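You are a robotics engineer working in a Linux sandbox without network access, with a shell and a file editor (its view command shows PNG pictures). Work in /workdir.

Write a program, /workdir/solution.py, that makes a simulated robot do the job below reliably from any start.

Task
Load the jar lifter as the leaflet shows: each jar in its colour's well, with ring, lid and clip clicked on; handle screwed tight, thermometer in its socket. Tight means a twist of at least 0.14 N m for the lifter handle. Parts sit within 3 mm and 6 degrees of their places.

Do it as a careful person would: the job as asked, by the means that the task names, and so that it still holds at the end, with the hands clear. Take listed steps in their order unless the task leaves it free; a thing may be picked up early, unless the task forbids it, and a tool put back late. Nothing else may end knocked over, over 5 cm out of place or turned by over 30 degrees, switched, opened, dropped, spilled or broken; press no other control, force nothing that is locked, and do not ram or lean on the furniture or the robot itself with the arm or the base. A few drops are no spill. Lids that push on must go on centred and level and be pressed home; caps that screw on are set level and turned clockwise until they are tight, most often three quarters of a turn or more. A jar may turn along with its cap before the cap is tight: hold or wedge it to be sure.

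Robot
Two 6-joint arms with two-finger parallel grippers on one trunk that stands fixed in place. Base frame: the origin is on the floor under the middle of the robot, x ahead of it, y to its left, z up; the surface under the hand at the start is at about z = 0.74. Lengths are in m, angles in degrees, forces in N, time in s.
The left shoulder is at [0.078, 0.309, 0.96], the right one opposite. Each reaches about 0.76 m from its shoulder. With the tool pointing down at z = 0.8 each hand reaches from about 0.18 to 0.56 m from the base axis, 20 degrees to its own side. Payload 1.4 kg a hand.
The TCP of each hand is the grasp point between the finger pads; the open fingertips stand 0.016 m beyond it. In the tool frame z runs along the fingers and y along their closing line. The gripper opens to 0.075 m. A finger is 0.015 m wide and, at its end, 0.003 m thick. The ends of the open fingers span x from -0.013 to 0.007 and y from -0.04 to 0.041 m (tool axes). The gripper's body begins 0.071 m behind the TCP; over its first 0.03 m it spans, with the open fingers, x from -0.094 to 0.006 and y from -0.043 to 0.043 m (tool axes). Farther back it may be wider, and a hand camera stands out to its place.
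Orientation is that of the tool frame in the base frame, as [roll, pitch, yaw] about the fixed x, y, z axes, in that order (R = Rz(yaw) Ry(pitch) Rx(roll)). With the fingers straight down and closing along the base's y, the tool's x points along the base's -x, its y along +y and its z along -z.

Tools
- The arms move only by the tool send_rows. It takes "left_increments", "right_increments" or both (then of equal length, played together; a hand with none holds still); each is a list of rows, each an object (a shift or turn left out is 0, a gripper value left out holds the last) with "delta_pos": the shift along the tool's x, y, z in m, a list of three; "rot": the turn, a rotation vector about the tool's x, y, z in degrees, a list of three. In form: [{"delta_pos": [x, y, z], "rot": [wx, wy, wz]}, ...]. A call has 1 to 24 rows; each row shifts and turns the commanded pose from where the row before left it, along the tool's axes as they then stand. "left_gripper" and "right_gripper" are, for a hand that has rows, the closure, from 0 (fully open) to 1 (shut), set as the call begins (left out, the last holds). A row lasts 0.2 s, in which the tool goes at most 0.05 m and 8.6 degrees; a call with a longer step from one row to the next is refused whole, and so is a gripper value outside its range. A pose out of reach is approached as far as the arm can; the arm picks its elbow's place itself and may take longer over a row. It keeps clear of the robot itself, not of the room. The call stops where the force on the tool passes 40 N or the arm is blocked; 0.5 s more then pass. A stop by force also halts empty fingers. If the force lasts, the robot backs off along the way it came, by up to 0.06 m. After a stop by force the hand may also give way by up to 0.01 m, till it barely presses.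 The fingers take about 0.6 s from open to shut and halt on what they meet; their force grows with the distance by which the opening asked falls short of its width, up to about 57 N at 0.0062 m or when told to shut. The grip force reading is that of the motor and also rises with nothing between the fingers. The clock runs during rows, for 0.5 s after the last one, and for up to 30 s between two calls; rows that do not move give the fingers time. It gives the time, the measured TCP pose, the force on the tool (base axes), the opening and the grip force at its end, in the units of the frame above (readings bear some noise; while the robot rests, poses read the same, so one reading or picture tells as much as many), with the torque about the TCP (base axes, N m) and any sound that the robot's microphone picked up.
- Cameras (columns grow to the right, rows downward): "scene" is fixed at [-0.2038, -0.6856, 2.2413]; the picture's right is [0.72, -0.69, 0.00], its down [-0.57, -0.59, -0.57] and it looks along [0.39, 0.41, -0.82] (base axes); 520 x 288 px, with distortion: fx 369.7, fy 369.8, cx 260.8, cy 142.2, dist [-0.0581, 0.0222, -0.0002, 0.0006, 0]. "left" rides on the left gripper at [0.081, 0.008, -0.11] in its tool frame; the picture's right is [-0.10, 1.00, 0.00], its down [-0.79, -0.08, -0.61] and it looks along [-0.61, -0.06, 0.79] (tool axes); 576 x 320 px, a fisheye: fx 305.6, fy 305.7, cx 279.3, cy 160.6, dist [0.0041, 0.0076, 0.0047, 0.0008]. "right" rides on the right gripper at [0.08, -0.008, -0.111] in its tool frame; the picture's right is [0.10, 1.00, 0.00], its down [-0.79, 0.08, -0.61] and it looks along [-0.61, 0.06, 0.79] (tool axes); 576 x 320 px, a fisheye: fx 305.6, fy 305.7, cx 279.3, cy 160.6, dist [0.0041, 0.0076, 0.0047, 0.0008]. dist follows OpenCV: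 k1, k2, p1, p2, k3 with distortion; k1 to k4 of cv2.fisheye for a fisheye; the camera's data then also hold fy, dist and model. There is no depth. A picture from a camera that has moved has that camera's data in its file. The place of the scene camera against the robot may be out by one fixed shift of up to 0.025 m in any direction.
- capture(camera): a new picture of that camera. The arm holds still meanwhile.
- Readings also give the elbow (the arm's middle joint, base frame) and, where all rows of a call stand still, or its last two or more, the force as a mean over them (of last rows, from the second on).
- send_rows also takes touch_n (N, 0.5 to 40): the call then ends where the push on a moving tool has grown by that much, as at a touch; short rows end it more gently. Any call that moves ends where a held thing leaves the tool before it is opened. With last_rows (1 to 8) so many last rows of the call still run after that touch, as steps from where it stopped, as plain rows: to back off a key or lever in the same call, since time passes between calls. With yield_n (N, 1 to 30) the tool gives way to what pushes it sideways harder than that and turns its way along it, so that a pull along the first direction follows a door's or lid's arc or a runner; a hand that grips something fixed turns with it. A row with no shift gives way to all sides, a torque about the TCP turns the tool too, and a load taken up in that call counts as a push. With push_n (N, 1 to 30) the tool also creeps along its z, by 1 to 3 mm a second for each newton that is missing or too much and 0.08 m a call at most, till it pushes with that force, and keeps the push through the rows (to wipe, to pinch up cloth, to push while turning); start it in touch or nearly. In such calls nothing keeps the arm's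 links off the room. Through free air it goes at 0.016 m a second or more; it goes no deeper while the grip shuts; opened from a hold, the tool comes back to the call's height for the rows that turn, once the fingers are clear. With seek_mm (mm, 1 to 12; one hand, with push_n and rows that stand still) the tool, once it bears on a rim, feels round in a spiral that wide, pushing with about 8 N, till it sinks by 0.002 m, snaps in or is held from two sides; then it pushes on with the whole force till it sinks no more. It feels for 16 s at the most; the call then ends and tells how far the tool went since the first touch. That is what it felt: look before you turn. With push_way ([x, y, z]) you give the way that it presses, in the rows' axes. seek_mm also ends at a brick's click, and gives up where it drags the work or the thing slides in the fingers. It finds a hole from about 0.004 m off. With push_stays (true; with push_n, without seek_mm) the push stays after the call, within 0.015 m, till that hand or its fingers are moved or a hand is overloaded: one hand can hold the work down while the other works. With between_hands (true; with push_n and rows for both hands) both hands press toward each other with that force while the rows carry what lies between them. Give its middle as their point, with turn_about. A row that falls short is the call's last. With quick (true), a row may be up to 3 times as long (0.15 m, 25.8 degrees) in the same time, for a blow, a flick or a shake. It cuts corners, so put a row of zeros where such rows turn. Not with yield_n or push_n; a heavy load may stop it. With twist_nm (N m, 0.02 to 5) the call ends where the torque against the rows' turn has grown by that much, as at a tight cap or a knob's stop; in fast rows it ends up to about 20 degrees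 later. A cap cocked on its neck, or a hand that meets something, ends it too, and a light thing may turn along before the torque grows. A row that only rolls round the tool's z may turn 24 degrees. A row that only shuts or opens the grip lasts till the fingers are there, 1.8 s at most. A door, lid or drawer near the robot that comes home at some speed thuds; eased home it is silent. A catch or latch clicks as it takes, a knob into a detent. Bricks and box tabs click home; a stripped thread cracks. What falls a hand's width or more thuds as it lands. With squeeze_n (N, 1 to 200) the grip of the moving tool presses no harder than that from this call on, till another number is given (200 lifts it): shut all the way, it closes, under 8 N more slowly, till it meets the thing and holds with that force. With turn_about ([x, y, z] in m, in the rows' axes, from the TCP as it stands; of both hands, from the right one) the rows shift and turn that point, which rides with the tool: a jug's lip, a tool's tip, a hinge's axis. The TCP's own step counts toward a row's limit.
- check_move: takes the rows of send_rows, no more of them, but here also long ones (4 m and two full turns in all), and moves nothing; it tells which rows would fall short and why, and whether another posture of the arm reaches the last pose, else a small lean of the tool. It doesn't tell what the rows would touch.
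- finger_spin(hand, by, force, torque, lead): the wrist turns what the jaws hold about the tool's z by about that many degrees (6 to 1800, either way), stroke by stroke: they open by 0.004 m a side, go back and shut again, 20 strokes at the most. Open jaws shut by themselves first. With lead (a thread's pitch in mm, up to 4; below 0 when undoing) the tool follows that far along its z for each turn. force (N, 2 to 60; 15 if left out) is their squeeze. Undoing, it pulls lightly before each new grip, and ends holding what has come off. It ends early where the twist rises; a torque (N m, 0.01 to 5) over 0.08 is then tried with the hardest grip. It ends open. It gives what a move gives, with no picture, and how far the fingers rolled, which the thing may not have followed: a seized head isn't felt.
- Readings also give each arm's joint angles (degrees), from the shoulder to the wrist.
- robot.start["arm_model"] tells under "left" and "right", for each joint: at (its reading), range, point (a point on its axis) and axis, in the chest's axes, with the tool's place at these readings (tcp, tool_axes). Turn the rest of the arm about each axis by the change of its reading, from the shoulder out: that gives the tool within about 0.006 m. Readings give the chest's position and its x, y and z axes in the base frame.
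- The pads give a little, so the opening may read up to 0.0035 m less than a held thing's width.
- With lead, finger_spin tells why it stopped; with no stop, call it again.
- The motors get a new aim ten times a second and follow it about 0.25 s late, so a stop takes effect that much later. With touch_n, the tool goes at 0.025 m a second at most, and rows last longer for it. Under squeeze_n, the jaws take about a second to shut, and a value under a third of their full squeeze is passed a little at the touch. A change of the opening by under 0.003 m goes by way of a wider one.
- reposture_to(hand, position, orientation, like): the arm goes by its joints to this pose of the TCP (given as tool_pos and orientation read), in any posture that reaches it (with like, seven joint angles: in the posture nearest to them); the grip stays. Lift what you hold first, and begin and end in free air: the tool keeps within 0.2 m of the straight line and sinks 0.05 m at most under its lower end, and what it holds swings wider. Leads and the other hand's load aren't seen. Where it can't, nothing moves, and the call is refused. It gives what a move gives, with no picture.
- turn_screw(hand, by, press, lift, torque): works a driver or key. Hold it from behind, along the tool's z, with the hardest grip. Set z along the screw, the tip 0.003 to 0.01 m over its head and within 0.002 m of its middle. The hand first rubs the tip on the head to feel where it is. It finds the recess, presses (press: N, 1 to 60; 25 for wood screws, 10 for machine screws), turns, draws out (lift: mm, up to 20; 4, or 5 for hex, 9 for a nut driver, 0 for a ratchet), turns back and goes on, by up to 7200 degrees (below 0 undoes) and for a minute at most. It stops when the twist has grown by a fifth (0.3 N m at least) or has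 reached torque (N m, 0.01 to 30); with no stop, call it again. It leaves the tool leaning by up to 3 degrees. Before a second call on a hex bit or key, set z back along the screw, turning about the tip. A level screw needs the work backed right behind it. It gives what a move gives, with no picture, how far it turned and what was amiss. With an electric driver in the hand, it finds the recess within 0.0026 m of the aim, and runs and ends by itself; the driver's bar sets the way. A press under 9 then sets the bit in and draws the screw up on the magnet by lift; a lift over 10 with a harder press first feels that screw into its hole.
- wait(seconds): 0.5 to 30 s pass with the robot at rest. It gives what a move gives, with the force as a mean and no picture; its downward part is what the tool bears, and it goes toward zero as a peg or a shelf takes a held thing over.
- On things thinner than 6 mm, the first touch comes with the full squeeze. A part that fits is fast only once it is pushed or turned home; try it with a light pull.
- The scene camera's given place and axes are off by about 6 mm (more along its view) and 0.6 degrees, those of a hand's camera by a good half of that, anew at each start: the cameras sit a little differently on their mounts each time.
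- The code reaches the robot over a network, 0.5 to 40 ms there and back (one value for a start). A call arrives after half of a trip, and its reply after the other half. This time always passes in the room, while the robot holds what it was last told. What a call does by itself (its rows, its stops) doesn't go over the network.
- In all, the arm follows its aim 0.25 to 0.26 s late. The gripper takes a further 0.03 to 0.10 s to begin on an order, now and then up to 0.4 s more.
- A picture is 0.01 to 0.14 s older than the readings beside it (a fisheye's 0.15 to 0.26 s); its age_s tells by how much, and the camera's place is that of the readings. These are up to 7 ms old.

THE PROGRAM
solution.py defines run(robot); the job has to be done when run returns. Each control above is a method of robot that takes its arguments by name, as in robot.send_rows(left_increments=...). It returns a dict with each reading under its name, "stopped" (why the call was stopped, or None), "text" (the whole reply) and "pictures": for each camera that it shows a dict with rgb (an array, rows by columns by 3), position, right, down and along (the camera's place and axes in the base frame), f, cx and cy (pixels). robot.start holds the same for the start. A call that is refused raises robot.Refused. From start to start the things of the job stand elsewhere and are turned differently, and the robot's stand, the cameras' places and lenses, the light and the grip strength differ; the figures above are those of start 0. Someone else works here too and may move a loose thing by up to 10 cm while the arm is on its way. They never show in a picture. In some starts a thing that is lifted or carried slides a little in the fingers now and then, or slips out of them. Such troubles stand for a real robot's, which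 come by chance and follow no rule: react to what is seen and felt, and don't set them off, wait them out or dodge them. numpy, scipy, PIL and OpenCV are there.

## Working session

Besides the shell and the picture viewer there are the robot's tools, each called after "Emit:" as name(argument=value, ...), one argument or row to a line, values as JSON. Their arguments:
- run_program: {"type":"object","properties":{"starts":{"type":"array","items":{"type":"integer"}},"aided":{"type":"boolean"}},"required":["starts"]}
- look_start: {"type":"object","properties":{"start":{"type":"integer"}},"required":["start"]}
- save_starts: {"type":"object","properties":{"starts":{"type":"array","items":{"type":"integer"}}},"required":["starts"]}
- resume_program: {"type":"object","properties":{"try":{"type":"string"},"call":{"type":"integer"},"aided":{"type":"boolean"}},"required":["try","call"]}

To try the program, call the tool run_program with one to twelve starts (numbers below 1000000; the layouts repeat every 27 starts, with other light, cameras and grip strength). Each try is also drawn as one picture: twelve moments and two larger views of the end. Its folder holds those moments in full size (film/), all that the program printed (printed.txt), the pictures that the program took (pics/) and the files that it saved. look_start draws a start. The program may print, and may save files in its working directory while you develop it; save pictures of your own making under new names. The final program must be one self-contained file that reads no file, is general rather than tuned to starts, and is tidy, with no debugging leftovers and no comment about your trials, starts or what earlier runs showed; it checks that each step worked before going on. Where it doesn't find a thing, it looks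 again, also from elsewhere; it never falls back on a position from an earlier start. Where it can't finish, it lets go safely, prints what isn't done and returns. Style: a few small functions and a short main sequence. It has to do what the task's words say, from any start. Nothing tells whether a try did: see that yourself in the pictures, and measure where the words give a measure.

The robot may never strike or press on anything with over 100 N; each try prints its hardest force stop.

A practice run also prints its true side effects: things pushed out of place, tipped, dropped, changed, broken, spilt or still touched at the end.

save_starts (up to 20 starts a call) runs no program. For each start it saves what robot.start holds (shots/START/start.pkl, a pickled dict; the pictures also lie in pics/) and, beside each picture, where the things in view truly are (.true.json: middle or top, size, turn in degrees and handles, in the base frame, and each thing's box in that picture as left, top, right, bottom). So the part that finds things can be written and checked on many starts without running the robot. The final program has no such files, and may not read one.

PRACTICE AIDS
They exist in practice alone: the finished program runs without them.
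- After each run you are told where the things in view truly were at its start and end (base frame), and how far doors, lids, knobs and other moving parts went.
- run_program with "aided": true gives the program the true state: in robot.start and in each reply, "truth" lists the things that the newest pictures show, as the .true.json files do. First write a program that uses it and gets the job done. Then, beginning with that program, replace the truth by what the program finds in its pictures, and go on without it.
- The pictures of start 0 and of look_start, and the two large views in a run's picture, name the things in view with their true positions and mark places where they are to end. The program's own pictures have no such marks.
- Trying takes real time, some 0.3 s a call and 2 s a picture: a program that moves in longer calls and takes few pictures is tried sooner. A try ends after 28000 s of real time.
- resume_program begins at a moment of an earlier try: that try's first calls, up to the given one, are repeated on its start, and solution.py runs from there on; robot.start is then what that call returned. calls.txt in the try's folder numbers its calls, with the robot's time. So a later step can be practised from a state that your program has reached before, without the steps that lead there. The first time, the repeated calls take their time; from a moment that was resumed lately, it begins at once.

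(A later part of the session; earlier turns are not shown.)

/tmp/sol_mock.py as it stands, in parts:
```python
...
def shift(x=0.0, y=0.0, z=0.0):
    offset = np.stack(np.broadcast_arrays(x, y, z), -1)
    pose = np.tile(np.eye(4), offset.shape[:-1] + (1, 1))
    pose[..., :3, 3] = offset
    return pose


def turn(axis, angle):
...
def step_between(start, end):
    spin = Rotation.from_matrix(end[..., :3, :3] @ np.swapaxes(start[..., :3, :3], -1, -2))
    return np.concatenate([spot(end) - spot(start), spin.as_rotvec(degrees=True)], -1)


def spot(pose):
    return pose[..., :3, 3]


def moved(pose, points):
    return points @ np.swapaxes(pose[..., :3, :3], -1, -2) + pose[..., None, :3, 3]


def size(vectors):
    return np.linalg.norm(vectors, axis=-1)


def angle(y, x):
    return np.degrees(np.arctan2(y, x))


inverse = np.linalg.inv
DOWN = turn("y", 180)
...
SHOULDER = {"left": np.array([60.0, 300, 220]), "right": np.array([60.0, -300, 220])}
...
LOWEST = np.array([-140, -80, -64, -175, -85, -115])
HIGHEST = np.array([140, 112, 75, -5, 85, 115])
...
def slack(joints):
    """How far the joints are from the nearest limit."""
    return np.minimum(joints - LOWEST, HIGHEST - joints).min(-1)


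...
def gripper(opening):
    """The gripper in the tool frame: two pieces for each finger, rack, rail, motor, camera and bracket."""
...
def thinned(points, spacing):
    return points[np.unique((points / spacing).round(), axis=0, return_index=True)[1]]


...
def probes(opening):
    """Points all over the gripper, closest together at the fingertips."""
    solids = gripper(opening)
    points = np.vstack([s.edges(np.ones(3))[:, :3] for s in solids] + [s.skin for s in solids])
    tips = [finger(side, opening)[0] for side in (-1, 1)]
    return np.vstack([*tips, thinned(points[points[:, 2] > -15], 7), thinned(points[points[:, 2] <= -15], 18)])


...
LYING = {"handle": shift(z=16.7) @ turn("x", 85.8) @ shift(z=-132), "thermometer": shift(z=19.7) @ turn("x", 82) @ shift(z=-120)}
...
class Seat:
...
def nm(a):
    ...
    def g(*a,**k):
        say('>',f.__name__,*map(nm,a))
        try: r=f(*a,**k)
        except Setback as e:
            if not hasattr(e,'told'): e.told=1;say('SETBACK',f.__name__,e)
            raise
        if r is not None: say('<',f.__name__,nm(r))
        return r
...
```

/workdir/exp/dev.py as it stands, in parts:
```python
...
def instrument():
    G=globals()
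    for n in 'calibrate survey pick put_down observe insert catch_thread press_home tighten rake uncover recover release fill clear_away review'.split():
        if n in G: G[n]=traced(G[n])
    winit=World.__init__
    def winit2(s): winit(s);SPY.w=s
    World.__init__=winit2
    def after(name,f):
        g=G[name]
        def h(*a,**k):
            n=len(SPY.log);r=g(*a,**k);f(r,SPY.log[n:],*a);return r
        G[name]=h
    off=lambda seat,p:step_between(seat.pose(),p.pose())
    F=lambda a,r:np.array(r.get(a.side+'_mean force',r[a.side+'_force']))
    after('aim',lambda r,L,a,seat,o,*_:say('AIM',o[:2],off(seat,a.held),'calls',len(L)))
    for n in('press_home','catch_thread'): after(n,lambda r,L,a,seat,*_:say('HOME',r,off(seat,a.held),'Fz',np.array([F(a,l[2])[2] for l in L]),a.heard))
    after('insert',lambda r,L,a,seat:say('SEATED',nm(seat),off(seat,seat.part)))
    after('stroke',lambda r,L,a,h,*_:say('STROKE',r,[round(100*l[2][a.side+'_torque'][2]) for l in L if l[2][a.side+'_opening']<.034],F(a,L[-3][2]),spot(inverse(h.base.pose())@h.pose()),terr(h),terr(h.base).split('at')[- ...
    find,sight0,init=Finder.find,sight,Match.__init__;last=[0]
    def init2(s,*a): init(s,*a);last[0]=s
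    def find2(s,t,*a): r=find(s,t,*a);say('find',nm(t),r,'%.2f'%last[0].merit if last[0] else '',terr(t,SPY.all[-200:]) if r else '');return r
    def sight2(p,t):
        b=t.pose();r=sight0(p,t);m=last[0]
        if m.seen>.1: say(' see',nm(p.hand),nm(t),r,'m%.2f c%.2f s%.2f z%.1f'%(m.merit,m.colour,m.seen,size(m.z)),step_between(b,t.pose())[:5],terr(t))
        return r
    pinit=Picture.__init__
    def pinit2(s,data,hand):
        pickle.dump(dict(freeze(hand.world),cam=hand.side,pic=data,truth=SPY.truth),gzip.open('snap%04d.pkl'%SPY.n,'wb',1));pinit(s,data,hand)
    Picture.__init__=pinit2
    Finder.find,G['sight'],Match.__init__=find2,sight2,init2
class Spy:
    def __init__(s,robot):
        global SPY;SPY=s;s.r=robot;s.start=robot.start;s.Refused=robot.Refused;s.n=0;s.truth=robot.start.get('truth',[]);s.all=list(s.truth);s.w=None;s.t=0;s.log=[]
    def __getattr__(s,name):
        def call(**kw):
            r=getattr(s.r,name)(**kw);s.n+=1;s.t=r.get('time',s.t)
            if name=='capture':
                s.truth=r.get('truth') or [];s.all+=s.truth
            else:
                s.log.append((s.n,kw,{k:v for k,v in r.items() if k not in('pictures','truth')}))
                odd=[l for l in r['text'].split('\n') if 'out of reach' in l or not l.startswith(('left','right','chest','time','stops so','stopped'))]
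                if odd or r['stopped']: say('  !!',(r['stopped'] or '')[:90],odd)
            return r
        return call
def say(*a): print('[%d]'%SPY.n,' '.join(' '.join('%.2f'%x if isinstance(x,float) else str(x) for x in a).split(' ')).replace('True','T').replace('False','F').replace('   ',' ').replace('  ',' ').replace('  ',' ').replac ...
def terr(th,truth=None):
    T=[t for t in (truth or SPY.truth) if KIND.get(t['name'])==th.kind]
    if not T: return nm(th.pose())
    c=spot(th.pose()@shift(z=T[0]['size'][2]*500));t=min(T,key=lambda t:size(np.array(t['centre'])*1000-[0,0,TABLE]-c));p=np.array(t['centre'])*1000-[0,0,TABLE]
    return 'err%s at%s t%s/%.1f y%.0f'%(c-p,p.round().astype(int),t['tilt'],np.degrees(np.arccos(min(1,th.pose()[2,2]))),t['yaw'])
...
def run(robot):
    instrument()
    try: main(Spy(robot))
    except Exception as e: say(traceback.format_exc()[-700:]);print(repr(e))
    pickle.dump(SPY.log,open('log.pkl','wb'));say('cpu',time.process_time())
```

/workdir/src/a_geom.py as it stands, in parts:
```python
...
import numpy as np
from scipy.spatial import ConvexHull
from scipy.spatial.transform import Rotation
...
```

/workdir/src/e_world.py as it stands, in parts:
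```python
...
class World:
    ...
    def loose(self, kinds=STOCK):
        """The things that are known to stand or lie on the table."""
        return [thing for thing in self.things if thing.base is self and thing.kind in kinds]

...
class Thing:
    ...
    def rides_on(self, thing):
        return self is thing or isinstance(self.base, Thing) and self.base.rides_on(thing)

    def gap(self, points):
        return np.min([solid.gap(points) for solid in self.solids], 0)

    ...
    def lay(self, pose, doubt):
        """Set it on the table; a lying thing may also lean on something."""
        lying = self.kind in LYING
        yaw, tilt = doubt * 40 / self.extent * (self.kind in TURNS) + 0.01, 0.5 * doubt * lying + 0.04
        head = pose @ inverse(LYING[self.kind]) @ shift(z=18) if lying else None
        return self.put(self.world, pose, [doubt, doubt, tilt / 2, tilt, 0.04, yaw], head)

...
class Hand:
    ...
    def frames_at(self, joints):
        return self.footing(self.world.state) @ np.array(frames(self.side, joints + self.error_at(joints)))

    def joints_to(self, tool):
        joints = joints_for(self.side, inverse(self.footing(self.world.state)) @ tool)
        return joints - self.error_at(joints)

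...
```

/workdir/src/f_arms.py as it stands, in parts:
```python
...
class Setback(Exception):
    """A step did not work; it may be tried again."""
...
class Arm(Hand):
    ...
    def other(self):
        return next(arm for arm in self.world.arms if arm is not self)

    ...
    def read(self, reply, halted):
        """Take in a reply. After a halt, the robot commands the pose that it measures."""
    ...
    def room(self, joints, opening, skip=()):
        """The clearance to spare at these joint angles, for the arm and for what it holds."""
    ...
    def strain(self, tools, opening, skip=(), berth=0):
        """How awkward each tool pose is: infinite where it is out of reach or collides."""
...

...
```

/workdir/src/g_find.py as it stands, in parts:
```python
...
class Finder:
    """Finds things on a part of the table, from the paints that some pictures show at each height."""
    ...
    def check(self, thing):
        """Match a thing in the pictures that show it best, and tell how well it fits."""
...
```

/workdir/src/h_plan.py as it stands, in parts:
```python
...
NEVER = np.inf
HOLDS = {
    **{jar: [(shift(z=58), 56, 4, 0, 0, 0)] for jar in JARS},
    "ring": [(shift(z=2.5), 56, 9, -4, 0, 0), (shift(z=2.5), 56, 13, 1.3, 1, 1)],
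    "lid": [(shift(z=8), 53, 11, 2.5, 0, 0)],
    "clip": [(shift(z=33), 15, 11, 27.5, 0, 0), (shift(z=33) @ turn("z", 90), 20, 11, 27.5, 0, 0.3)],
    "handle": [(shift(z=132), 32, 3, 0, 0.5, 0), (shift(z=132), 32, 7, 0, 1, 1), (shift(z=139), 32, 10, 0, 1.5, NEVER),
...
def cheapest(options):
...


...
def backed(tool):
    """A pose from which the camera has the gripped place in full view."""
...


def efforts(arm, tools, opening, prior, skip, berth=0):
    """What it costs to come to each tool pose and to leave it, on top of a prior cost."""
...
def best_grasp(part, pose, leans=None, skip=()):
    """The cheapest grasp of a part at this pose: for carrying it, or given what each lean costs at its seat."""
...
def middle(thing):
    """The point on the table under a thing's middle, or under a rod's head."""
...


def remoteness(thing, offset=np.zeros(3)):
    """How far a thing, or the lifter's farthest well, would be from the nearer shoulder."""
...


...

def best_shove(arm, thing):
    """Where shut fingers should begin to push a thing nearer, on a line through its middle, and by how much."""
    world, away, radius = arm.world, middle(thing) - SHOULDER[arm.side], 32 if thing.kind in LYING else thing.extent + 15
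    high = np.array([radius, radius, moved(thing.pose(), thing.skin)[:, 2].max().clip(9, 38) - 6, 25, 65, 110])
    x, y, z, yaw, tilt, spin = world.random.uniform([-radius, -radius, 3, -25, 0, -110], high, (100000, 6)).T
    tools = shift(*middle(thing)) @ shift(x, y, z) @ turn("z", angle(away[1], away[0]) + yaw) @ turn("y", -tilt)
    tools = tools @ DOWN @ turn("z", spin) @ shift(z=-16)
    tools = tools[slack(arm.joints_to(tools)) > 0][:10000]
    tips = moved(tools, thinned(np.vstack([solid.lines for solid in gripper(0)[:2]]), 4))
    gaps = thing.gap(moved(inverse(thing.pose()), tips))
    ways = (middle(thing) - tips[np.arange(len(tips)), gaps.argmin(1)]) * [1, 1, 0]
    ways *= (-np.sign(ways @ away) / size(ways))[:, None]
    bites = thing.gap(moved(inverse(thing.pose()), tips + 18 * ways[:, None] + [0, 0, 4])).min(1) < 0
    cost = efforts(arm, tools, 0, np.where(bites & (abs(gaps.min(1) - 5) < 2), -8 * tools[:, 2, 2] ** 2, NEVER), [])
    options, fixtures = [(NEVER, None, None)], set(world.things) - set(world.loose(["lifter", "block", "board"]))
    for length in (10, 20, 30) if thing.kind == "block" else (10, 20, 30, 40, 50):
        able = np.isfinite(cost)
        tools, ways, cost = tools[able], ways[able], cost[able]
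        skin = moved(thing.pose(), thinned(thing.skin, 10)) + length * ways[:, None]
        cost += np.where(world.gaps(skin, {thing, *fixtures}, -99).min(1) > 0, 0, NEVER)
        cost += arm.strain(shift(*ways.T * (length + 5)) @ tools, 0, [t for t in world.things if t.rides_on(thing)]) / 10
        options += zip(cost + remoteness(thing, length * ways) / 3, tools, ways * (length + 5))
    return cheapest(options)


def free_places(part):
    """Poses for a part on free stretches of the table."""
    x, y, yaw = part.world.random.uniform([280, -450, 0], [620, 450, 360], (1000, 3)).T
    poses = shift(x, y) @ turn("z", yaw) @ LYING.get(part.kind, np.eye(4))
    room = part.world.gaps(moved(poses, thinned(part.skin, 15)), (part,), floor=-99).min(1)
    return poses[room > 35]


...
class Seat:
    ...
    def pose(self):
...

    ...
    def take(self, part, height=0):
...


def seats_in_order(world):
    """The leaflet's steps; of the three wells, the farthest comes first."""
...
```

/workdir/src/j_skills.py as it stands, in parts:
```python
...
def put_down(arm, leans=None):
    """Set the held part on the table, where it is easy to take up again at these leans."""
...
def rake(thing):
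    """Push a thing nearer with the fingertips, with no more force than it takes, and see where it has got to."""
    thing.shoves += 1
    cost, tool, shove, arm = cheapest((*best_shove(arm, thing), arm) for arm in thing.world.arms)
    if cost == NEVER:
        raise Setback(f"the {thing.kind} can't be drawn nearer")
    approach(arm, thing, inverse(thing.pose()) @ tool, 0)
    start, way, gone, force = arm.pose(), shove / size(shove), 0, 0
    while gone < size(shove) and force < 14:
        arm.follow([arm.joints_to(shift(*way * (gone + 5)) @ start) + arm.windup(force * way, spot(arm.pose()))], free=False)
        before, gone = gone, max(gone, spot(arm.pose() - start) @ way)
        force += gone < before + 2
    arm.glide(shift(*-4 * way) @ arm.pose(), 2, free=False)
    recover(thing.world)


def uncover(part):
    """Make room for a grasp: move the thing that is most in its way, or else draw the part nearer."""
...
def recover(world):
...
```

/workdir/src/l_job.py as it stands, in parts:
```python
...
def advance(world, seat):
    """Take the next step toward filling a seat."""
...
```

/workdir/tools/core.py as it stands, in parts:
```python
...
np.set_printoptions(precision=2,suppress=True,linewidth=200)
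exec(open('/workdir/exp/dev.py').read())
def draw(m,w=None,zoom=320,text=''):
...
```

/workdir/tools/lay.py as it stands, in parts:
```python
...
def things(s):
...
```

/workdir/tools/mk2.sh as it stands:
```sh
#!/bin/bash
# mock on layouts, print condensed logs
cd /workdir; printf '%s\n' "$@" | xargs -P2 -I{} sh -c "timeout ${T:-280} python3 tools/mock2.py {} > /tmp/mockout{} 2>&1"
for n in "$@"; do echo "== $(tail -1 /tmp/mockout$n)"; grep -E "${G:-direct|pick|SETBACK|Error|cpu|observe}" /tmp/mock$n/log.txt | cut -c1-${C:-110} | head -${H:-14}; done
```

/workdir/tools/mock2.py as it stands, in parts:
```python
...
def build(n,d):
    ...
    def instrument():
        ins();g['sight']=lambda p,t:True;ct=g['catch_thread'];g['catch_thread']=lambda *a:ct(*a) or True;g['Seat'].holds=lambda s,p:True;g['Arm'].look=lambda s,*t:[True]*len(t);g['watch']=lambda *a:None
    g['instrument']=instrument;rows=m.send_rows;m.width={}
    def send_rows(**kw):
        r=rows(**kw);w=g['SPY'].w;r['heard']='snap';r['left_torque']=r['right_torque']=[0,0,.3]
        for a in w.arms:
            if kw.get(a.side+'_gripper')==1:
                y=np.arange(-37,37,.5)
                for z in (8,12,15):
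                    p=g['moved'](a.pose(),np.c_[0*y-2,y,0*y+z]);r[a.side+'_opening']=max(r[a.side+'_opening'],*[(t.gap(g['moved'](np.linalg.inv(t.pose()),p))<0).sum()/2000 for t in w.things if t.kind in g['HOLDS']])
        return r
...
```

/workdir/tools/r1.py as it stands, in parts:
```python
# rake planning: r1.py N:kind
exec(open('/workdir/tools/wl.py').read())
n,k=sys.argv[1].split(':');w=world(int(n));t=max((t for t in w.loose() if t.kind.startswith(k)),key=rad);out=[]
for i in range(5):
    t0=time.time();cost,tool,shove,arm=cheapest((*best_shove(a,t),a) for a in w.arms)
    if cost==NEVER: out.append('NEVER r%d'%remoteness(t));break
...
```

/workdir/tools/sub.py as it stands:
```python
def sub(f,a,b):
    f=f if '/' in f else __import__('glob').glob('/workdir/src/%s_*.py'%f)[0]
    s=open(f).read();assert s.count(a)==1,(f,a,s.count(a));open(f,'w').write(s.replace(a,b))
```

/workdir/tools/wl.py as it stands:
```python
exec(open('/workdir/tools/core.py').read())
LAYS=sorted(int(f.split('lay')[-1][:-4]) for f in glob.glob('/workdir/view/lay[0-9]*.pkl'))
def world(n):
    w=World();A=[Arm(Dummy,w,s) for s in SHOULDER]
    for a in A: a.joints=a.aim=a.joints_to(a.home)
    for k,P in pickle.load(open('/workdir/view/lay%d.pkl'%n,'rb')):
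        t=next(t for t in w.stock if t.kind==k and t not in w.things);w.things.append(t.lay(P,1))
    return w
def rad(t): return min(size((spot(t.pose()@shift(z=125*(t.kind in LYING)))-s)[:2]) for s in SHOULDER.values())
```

```bash
cd /workdir && cat > tools/par.sh <<'E'
#!/bin/bash
# par.sh script args... : run script once per arg, two at a time, output in order (one traceback only)
s=$1;shift;d=$(mktemp -d);printf '%s\n' "$@" | xargs -P2 -I{} sh -c "python3 $s {} > $d/{} 2>&1";e=5;for a in "$@";do if grep -q Traceback $d/$a;then echo -n "$a ERR ";tail -$e $d/$a|cut -c1-200;e=0;else cat $d/$a;fi;done;rm -r $d
E
sed -i 's/solid.lines for solid in gripper(0)/solid.lines[:, :3] for solid in gripper(0)/' src/h_plan.py; tools/par.sh tools/r1.py 0:lid 12:lid 15:lid 17:lid 21:lid 1:lifter 3:lifter 2:block 6:block 20:block 5:h 9:t
```

```text
0:lid r r681>672 len20 z9 tilt49 j3 -48 j6 56 2s | r r672>648 len50 z8 tilt48 j3 -46 j6 50 2s
12:lid r r657>613 len50 z8 tilt43 j3 -54 j6 56 2s
15:lid r r688>685 len20 z8 tilt52 j3 -45 j6 67 1s | r r685>671 len50 z7 tilt45 j3 -60 j6 57 1s | r r671>661 len30 z9 tilt49 j3 -52 j6 -50 1s | r r661>657 len50 z7 tilt47 j3 -49 j6 -30 1s
17:lid NEVER r741
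21:lid r r723>719 len50 z8 tilt58 j3 -64 j6 75 2s | r r719>715 len10 z8 tilt57 j3 -64 j6 52 1s | r r715>715 len10 z7 tilt58 j3 -43 j6 61 1s | r r715>709 len30 z8 tilt54 j3 -61 j6 65 1s | r r709>704 len40 z8 tilt58 j3 -57 j6 -75 1s
1:lifter r r624>576 len50 z27 tilt16 j3 -27 j6 12 3s | r r576>526 len50 z26 tilt5 j3 -36 j6 -102 3s
3:lifter r r604>554 len50 z25 tilt13 j3 -39 j6 87 4s
2:block r r571>545 len30 z32 tilt29 j3 -34 j6 -79 2s
6:block r r560>530 len30 z30 tilt20 j3 -46 j6 -99 1s
20:block r r564>534 len30 z30 tilt26 j3 -50 j6 -74 2s
5:h NEVER r725
9:t r r707>659 len50 z28 tilt53 j3 -62 j6 69 2s | r r659>624 len40 z28 tilt48 j3 -38 j6 -50 2s
```

```bash
cd /workdir && cat > /tmp/ed.py <<'E'
exec(open('/workdir/tools/sub.py').read())
s=open('src/h_plan.py').read();a=s.index('def best_shove');b=s.index('def free_places')
s=s[:a]+'''def shoves(arm, thing, plans):
    """Pushes through a thing's middle, the cheapest first: cost, plan, the tool's pose at the start and its shift.

    A plan gives the fingertips' bearing and distance from the middle, their height, and the tool's yaw, tilt and spin.
    """
    world, away, (bearing, out, z, yaw, tilt, spin) = arm.world, middle(thing) - SHOULDER[arm.side], plans.T
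    tools = shift(*middle(thing)) @ turn("z", angle(away[1], away[0]) + bearing) @ shift(out, 0, z)
    tools = tools @ turn("z", yaw - bearing) @ turn("y", -tilt) @ DOWN @ turn("z", spin) @ shift(z=-16)
    able = np.flatnonzero(slack(arm.joints_to(tools)) > 0)[:10000]
    tips = moved(tools[able], thinned(np.vstack([solid.lines[:, :3] for solid in gripper(0)[:2]]), 4))
    gaps = thing.gap(moved(inverse(thing.pose()), tips))
    ways = (middle(thing) - tips[np.arange(len(tips)), gaps.argmin(1)]) * [1, 1, 0]
    ways *= (-np.sign(ways @ away) / size(ways))[:, None]
    bites = thing.gap(moved(inverse(thing.pose()), tips + 22 * ways[:, None] + [0, 0, 4])).min(1) < 0
    cost = efforts(arm, tools[able], 0, np.where(bites & (abs(gaps.min(1) - 4.5) < 2), tilt[able] / 8, NEVER), [])
    options, light = [], set(world.things) - set(world.loose(["lifter", "block", "board"]))
    for length in (10, 20, 30) if thing.kind == "block" else (10, 20, 30, 40, 50):
        able, ways, cost = (values[np.isfinite(cost)] for values in (able, ways, cost))
        skin = moved(thing.pose(), thinned(thing.skin, 10)) + length * ways[:, None]
        cost += np.where(world.gaps(skin, {thing, *light}, -99).min(1) > 0, 0, NEVER)
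        cost += arm.strain(shift(*ways.T * (length + 5)) @ tools[able], 0, [t for t in world.things if t.rides_on(thing)]) / 10
        options += zip(cost + remoteness(thing, length * ways) / 3, plans[able], tools[able], ways * (length + 5))
    return sorted((option for option in options if option[0] < NEVER), key=lambda option: option[0])


def best_shove(arm, thing):
    """Try many plans for pushing a thing nearer, and then more plans near the best ones."""
    rng, top = arm.world.random, moved(thing.pose(), thing.skin)[:, 2].max().clip(9, 38)
    low, high = np.array([(-180, 15, 3, -20, 0, -110), (180, 38 if thing.kind in LYING else thing.extent + 20, top - 6, 20, 68, 110)])
    options = shoves(arm, thing, rng.uniform(low, high, (300000, 6)))
    for _ in range(5 * bool(options)):
        plans = np.array([plan for _, plan, _, _ in options[:30]])
        near = rng.choice(plans, 3000) + rng.normal(0, (high - low) / 15, (3000, 6))
        options = shoves(arm, thing, np.vstack([plans, near.clip(low, high)]))
    return [(cost, arm, tool, shove) for cost, _, tool, shove in options[:1]]


'''+s[b:];open('src/h_plan.py','w').write(s)
sub('j','''    cost, tool, shove, arm = cheapest((*best_shove(arm, thing), arm) for arm in thing.world.arms)
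    if cost == NEVER:
        raise Setback(f"the {thing.kind} can't be drawn nearer")
''','''    options = [option for arm in thing.world.arms for option in best_shove(arm, thing)]
    if not options:
        raise Setback(f"the {thing.kind} can't be drawn nearer")
    _, arm, tool, shove = cheapest(options)
''')
sub('tools/r1.py','cost,tool,shove,arm=cheapest((*best_shove(a,t),a) for a in w.arms)','cost,arm,tool,shove=cheapest([(NEVER,0,0,0)]+[o for a in w.arms for o in best_shove(a,t)])')
E
python3 /tmp/ed.py; tools/par.sh tools/r1.py 0:lid 12:lid 15:lid 17:lid 21:lid 1:lifter 3:lifter 2:block 5:h 9:t
```

```text
0:lid r r681>641 len50 z9 tilt48 j3 -59 j6 56 10s
12:lid r r657>609 len50 z8 tilt42 j3 -51 j6 68 13s | r r609>606 len50 z7 tilt35 j3 -40 j6 13 10s
15:lid r r688>658 len50 z9 tilt49 j3 -60 j6 50 8s | NEVER r658
17:lid NEVER r741
21:lid NEVER r723
1:lifter r r624>574 len50 z21 tilt5 j3 -36 j6 96 25s | r r574>524 len50 z19 tilt0 j3 -25 j6 79 42s
3:lifter r r604>554 len50 z22 tilt0 j3 -35 j6 103 27s
2:block r r571>541 len30 z32 tilt23 j3 -45 j6 -94 15s
5:h NEVER r725
9:t r r707>660 len50 z26 tilt57 j3 -51 j6 52 11s | r r660>621 len50 z30 tilt42 j3 -47 j6 -51 14s | r r621>606 len50 z31 tilt40 j3 -40 j6 6 16s
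```

```bash
cd /workdir && cat > /tmp/r2.py <<'E'
exec(open('/workdir/tools/wl.py').read())
import inspect as I
src=open('/workdir/src/h_plan.py').read();src=src[src.index('def shoves'):src.index('def best_shove')]
src=src.replace("    options, light","    g=abs(gaps.min(1)-4.5)<2;T=tools[able][g&bites];print(sys.argv[1],arm.side,len(able),g.sum(),(g&bites).sum(),[int(np.isfinite(arm.strain(s,0,[arm.other.body])).sum()) for s in (T,shift(z=35)@T,backed(T))],np.isfinite(cost).sum(),np.percentile(tilt[able][g&bites],[0,50]) if len(T) else '',np.sort(arm.room(arm.joints_to(T),0,[arm.other.body]))[-3:])\n    options, light")
exec(src)
n,k=sys.argv[1].split(':');w=world(int(n));t=max((t for t in w.loose() if t.kind.startswith(k)),key=rad)
top=moved(t.pose(), t.skin)[:, 2].max().clip(9, 38)
low, high = np.array([(-180, 15, 3, -20, 0, -110), (180, 38 if t.kind in LYING else t.extent + 20, top - 6, 20, 68, 110)])
for a in w.arms: shoves(a,t,w.random.uniform(low,high,(300000,6)))
if n=='5':
  a=w.arms[1]
  for spin in (0,30,45,60,75,90,105):
    tilt=np.arange(30,75,1.);T=shift(500,-500,8)@turn('y',-tilt)@DOWN@turn('z',spin)@shift(z=-16);P=probes(0);ok=(moved(T,P)[...,2]-1-.04*(16-P[:,2])).min(1)>0;t0=tilt[ok].max()
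    x=np.arange(600,850.);best=max((x[slack(a.joints_to(shift(x,-300,8)@turn('z',yaw)@turn('y',-t0)@DOWN@turn('z',spin)@shift(z=-16)))>0].max(initial=0)-60,yaw) for yaw in range(-20,21,4));print(spin,t0,best)
E
tools/par.sh /tmp/r2.py 5:h 21:lid
```

```text
5:h left 10000 1662 30 [0, 7, 10] 0 [58.8 64.9] [-9.9 -9.6 -8.7]
5:h right 10000 1688 148 [0, 35, 91] 0 [48.7 63.1] [-7.0 -5.6 -2.3]
0 48.0 (694.0, 0)
30 52.0 (712.0, -4)
45 58.0 (734.0, -8)
60 64.0 (752.0, -12)
75 63.0 (754.0, -12)
90 60.0 (753.0, -12)
105 51.0 (741.0, -12)
21:lid left 0 0 0 [0, 0, 0] 0  []
21:lid right 10000 1123 52 [0, 20, 26] 0 [54.9 63.6] [-7.5 -3.0 -0.9]
```

```bash
cd /workdir && cat > /tmp/ed.py <<'E'
exec(open('/workdir/tools/sub.py').read())
s=open('src/h_plan.py').read();a=s.index('def shoves');b=s.index('def free_places')
s=s[:a]+'''def rate_shoves(arm, thing, plans):
    """For pushes through a thing's middle: their costs, their faults in mm, the tool's first poses and its shifts.

    A plan holds the shut fingertips' bearing, distance and height, the tool's yaw, tilt and spin, and the push's length.
    """
    world, away, (bearing, out, z, yaw, tilt, spin, length) = arm.world, middle(thing) - SHOULDER[arm.side], plans.T
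    tools = shift(*middle(thing)) @ turn("z", angle(away[1], away[0]) + bearing) @ shift(out, 0, z)
    tools = tools @ turn("z", yaw - bearing) @ turn("y", -tilt) @ DOWN @ turn("z", spin) @ shift(z=-16)
    tips = moved(tools, thinned(np.vstack([solid.lines[:, :3] for solid in gripper(0)[:2]]), 4))
    gaps = thing.gap(moved(inverse(thing.pose()), tips))
    ways = (middle(thing) - tips[np.arange(len(tips)), gaps.argmin(1)]) * [1, 1, 0]
    ways *= (-np.sign(ways @ away) / size(ways))[:, None]
    shoves, riders = ways * length[:, None], [t for t in world.things if t.rides_on(thing)]
    bite = thing.gap(moved(inverse(thing.pose()), tips + 22 * ways[:, None] + [0, 0, 4])).min(1)
    light = set(world.things) - set(world.loose(["lifter", "block", "board"]))
    berth = world.gaps(moved(thing.pose(), thinned(thing.skin, 10)) + shoves[:, None], {thing, *light}, -99).min(1)
    faults = [abs(gaps.min(1) - 4.5) - 1.5, bite + 1, -berth]
    for stage, skip in ((backed(tools), []), (tools, []), (shift(*shoves.T) @ tools, riders)):
        joints = arm.joints_to(stage).clip(LOWEST + 1, HIGHEST - 1)
        faults += [size(spot(arm.frames_at(joints)[6] - stage)) - 0.5, 2 - arm.room(joints, 0, [arm.other.body, *skip])]
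    crowding = (thing.kind in HOLDS) * 0.8 * (45 - berth).clip(0)
    return remoteness(thing, shoves) + crowding + tilt / 3, np.clip(faults, 0, None).sum(0), tools, shoves


def best_shove(arm, thing):
    """Breed plans for pushing a thing nearer; the block must stay about where it is."""
    rng, top = arm.world.random, moved(thing.pose(), thing.skin)[:, 2].max().clip(9, 38)
    low = np.array([-180 if thing.kind == "lifter" else -90, 15, 3, -20, 0, -110, 15])
    high = np.array([-low[0], 38 if thing.kind in LYING else thing.extent + 20, top - 6, 20, 65, 110, 35 if thing.kind == "block" else 55])
    plans = rng.uniform(low, high, (2000, 7))
    for spread in np.geomspace(5, 40, 14):
        cost, faults, tools, shoves = rate_shoves(arm, thing, plans)
        order = np.argsort(cost + spread * faults)[:20]
        plans = np.vstack([plans[order], rng.normal(rng.choice(plans[order], 300), (high - low) / spread).clip(low, high)])
    return cost[order[0]] if faults[order[0]] < 1 else NEVER, arm, tools[order[0]], shoves[order[0]]


'''+s[b:];open('src/h_plan.py','w').write(s)
sub('j','''    options = [option for arm in thing.world.arms for option in best_shove(arm, thing)]
    if not options:
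        raise Setback(f"the {thing.kind} can't be drawn nearer")
    _, arm, tool, shove = cheapest(options)
''','''    cost, arm, tool, shove = cheapest(best_shove(arm, thing) for arm in thing.world.arms)
    if cost == NEVER:
        raise Setback(f"the {thing.kind} can't be drawn nearer")
''')
E
python3 /tmp/ed.py; cat > tools/r1.py <<'E'
# dry run of the decisions for the remotest part of a kind: r1.py N:kind
exec(open('/workdir/tools/wl.py').read())
n,k=sys.argv[1].split(':');w=world(int(n));t=max((t for t in w.loose() if t.kind.startswith(k)),key=rad);out=[]
seats=seats_in_order(w);seat=[s for s in seats if s.kind==t.kind][-1]
for s in seats[:seats.index(seat)]: s.take(next(p for p in w.loose([s.kind]) if p is not t))
def rake(t):
    t.shoves+=1;t0=time.time();cost,arm,tool,shove=cheapest(best_shove(a,t) for a in w.arms)
    if cost==NEVER: out.append('%s NEVER r%d'%(t.kind,remoteness(t)));return
    q=arm.joints_to(tool);r0=remoteness(t);t.lay(shift(*shove*(1-5/size(shove)))@t.pose(),1)
    out.append('%s %s r%d>%d len%d z%.0f tilt%.0f j3 %.0f j6 %.0f %.0fs'%(t.kind[:5],arm.side[0],r0,remoteness(t),size(shove),(tool@shift(z=16))[2,3],np.degrees(np.arccos(-tool[2,2])),q[2],q[5],time.time()-t0))
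done=[]
def pick(p,g,ch=0):
    T=p.pose()@g.tool;out.append('pick %s %s cant%.0f %d'%(p.kind,nm(g),np.degrees(np.arcsin(abs(T[2,1]))),ch))
    if p is t: done.append(1)
    else: w.things.remove(p)
for i in range(6):
    try: advance(w,seat)
    except Setback as e: out.append(str(e))
    if done: break
print(sys.argv[1],' | '.join(out))
E
tools/par.sh tools/r1.py 0:lid 12:lid 15:lid 17:lid 21:lid 1:h 2:h 5:h 9:t 18:h 10:h 19:h
```

```text
0:lid lid r r681>666 len23 z9 tilt47 j3 -62 j6 56 18s | pick lid <R w53 lean45 c2.7> cant0 0
12:lid lid r r657>625 len40 z8 tilt41 j3 -62 j6 64 24s | pick lid <R w53 lean40 c1.0> cant0 2
15:lid lid r r688>687 len15 z8 tilt42 j3 -60 j6 -77 18s | lid r r687>682 len15 z8 tilt46 j3 -63 j6 52 19s | lid r r682>672 len52 z9 tilt43 j3 -60 j6 -63 19s | pick lid <R w53 lean45 c2.4> cant0 0
17:lid lid r r741>741 len17 z9 tilt65 j3 -56 j6 -70 22s | lid NEVER r741 | lid NEVER r741 | lid NEVER r741 | lid NEVER r741 | lid NEVER r741
21:lid lid r r723>720 len45 z9 tilt58 j3 -59 j6 -89 20s | lid r r720>717 len17 z9 tilt55 j3 -60 j6 -97 21s | lid r r717>713 len16 z8 tilt56 j3 -61 j6 -95 18s | lid r r713>709 len18 z7 tilt55 j3 -61 j6 -95 16s | lid r r709>706 len15 z7 tilt61 j3 -61 j6 68 17s | lid r r706>703 len15 z7 tilt56 j3 -62 j6 -81 22s
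1:h lifte r r624>574 len55 z20 tilt4 j3 -47 j6 100 18s | lifte r r574>526 len54 z18 tilt0 j3 -46 j6 -110 21s | pick handle <L w14 lean-84 c2.6> cant23 0
2:h block r r571>541 len34 z32 tilt21 j3 -54 j6 -107 18s | pick handle <R w14 lean-84 c3.0> cant30 0
5:h handl r r725>718 len18 z25 tilt53 j3 -59 j6 -97 16s | handl r r718>701 len26 z26 tilt52 j3 -54 j6 -92 14s | handl l r701>660 len53 z22 tilt56 j3 -55 j6 38 14s | pick handle <L w32 lean-42 c1.9> cant6 0
9:t therm r r707>660 len54 z27 tilt55 j3 -58 j6 70 17s | block r r583>553 len35 z32 tilt23 j3 -60 j6 -95 16s | therm r r660>611 len54 z31 tilt33 j3 -60 j6 -105 17s | pick thermometer <R w6 lean-35 c1.9> cant6 0
18:h lifte l r494>444 len55 z21 tilt0 j3 -16 j6 -82 16s | pick handle <L w14 lean133 c2.6> cant2 0
10:h block r r585>555 len35 z31 tilt23 j3 -59 j6 -98 13s | pick handle <R w14 lean-77 c3.1> cant31 0
19:h block r r564>534 len35 z31 tilt19 j3 -57 j6 93 13s | pick handle <R w14 lean91 c2.7> cant27 0
```

```bash
cd /workdir && python3 -c "import scipy;print(scipy.__version__)" && cat > /tmp/ed.py <<'E'
exec(open('/workdir/tools/sub.py').read())
s=open('src/h_plan.py').read();a=s.index('    crowding =');b=s.index('def free_places')
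s=s[:a]+'''    crowding = (thing.kind in HOLDS) * (45 - berth).clip(0) / 2
    return remoteness(thing, shoves) + crowding + tilt / 5 + 10 * np.clip(faults, 0, None).sum(0), tools, shoves


def best_shove(arm, thing):
    """The best way for an arm to push a thing nearer; the block must stay about where it is."""
    top = moved(thing.pose(), thing.skin)[:, 2].max().clip(10, 38)
    bounds = [(-180, 180) if thing.kind == "lifter" else (-90, 90), (15, 38 if thing.kind in LYING else thing.extent + 20),
              (3, top - 6), (-20, 20), (0, 65), (-110, 110), (15, 35 if thing.kind == "block" else 55)]
    plan = differential_evolution(lambda plans: rate_shoves(arm, thing, plans.T)[0], bounds, maxiter=80, tol=0.001,
                                  seed=arm.world.random, polish=False, vectorized=True, updating="deferred").x
    return *(values[0] for values in rate_shoves(arm, thing, plan[None])), arm


'''+s[b:];open('src/h_plan.py','w').write(s)
sub('h',"their costs, their faults in mm, the tool's","their costs, the tool's")
sub('a','from scipy.spatial import Conv','from scipy.optimize import differential_evolution\nfrom scipy.spatial import Conv')
sub('j','''    cost, arm, tool, shove = cheapest(best_shove(arm, thing) for arm in thing.world.arms)
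    if cost == NEVER:''','''    cost, tool, shove, arm = cheapest(best_shove(arm, thing) for arm in thing.world.arms)
    if cost > remoteness(thing, shove) + 35:''')
sub('tools/r1.py','cost,arm,tool,shove','cost,tool,shove,arm')
sub('tools/r1.py','cost==NEVER','cost>remoteness(t,shove)+35')
sub('tools/r1.py',"%.0fs'","%.0fs c%.0f'")
sub('tools/r1.py',"time.time()-t0)","time.time()-t0,cost-remoteness(t))")
E
python3 /tmp/ed.py; tools/par.sh tools/r1.py 0:lid 15:lid 17:lid 21:lid 5:h 9:t 3:h 20:h
```

```text
1.16.1
0:lid lid r r681>643 len52 z9 tilt48 j3 -63 j6 50 19s c24 | pick lid <R w53 lean45 c1.2> cant0 2
15:lid lid r r688>660 len48 z9 tilt50 j3 -63 j6 39 24s c29 | lid r r660>643 len54 z8 tilt43 j3 -62 j6 -49 21s c29 | pick lid <R w53 lean45 c1.5> cant0 2
17:lid lid r r741>739 len34 z9 tilt62 j3 -61 j6 72 26s c12 | lid r r739>733 len45 z9 tilt65 j3 -63 j6 -71 26s c12 | lid r r733>716 len54 z8 tilt65 j3 -63 j6 68 27s c11 | lid r r716>691 len37 z8 tilt62 j3 -63 j6 63 25s c9 | lid r r691>678 len24 z9 tilt57 j3 -63 j6 71 24s c8 | block r r563>533 len34 z27 tilt17 j3 -62 j6 -113 23s c-2
21:lid lid r r723>716 len43 z8 tilt60 j3 -63 j6 74 22s c11 | lid r r716>695 len39 z9 tilt58 j3 -63 j6 67 23s c9 | lid r r695>680 len54 z9 tilt50 j3 -63 j6 -63 24s c11 | lid r r680>645 len50 z9 tilt48 j3 -59 j6 49 21s c28 | block r r581>551 len34 z23 tilt27 j3 -62 j6 78 24s c0 | pick lid <R w53 lean45 c3.7> cant0 0
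5:h handl l r725>710 len20 z26 tilt57 j3 -63 j6 105 20s c23 | handl r r710>683 len54 z25 tilt57 j3 -61 j6 -36 20s c16 | pick apricot jar <R w56 lean40 c1.0> cant0 0 | pick handle <L w32 lean-42 c4.0> cant12 0
9:t therm r r707>657 len54 z28 tilt56 j3 -59 j6 68 21s c14 | pick thermometer <R w6 lean-56 c4.9> cant35 0
3:h lifte l r604>554 len54 z19 tilt9 j3 -55 j6 -75 23s c-3 | pick handle <R w14 lean133 c1.1> cant6 0
20:h block r r564>534 len34 z30 tilt18 j3 -63 j6 -90 21s c-1 | pick handle <R w14 lean-91 c2.1> cant25 0
```

```bash
cd /workdir && cat > /tmp/ed.py <<'E'
exec(open('/workdir/tools/sub.py').read())
sub('h','''    return remoteness(thing, shoves) + crowding + tilt / 5 + 10''','''    stretch = (-40 - arm.joints_to(tools)[:, 2]).clip(0)
    return remoteness(thing, shoves) + crowding + (tilt + stretch) / 5 + 10''')
sub('j','remoteness(thing, shove) + 35','remoteness(thing, shove) + 40')
sub('tools/r1.py','+35','+40')
sub('tools/mock2.py',"g['watch']=lambda *a:None","g['watch']=lambda *a:True;rk=g['rake'];ch=g['cheapest'];L=[];g['cheapest']=lambda o:L.append(ch(o)) or L[-1];g['rake']=lambda t:(rk(t),t.lay(g['shift'](*L[-1][2]*.9)@t.pose(),1))")
sub('tools/mock2.py',"for z in (8,12,15):","for z in (3,8,12,15):")
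sub('exp/dev.py',"'calibrate survey pick put_down observe insert catch_thread press_home tighten rake uncover recover release fill clear_away review'","'calibrate survey pick put_down observe insert inspect tighten rake uncover recover release fill clear_away review'")
sub('exp/dev.py',"""    after('stroke',lambda r,L,a,h,*_:say('STROKE',r,[round(100*l[2][a.side+'_torque'][2]) for l in L if l[2][a.side+'_opening']<.034],F(a,L[-3][2]),spot(inverse(h.base.pose())@h.pose()),terr(h),terr(h.base).split('at')[-1]))""",
"""    after('stroke',lambda r,L,a,s,_,span,sq:say('STROKE',span,sq,[round(100*l[2][a.side+'_torque'][2]) for l in L if l[2][a.side+'_opening']<.034],terr(s.part),terr(s.base).split('at')[-1]))
    after('inspect',lambda r,L,a,seat,p:say('INSPECT',r,off(seat,p)))
    after('approach',lambda r,L,a,t,tool,o:say('AT',step_between(t.pose()@tool,a.pose()),'q',a.joints.round().astype(int),'cant%.0f'%np.degrees(np.arcsin(abs(a.pose()[2,1]))),'droop',a.droop))
    after('clasp',lambda r,L,a,w,sq:None if r else say('CLASP',w,a.opening))
    after('best_shove',lambda r,L,a,t:say('SHOVE',nm(a),'r%.0f'%remoteness(t),'c%.0f'%r[0],r[2][:2],'tilt%.0f'%np.degrees(np.arccos(-r[1][2,2]))))""")
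sub('exp/dev.py',"""        def call(**kw):
""","""        def call(**kw):
            if s.n>=CAP: raise RuntimeError('cap')
""")
sub('exp/dev.py',"class Spy:","CAP=1500\nclass Spy:")
sub('exp/dev.py',"say(traceback.format_exc()[-700:]);","say('cap' if str(e)=='cap' else traceback.format_exc()[-700:]);")
sub('exp/dev.py',"'%.2f'%last[0].merit if last[0] else ''","'%.2f'%max(merits)")
sub('exp/dev.py',"    def find2(s,t,*a): r=","    merits=[0];check=Finder.check;Finder.check=lambda s,t:merits.append(check(s,t)) or merits[-1]\n    def find2(s,t,*a): del merits[1:];r=")
E
python3 /tmp/ed.py; cat > exp/p6.py <<'E'
CAP=520
fill0=fill
def fill(world,seat):
    if seat.kind=='handle':
        for part in world.loose(['lid','thermometer']):
            for i in range(7):
                if remoteness(part)<650 or part not in world.things: break
                try:
                    g=best_grasp(part,part.pose())
                    if g.cost==NEVER: uncover(part)
                    else: pick(part,g)
                    for a in world.arms:
                        if a.held: put_down(a)
                except Setback as e: say('SETBACK',e);recover(world)
    return fill0(world,seat)
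E
./mk exp/none.py; T=500 G='SETBACK|Error|cpu|rake|line' tools/mk2.sh 1 2
```

```text
== mock 1 467 1159.8000000000004
[0] > rake lifter
[31] > rake lifter
[467] cpu 170.66
== mock 2 413 1118.1999999999996
[0] > rake block
[413] cpu 134.08
```

```bash
cd /workdir && ./mk exp/p6.py
```

```text
(no output)
```

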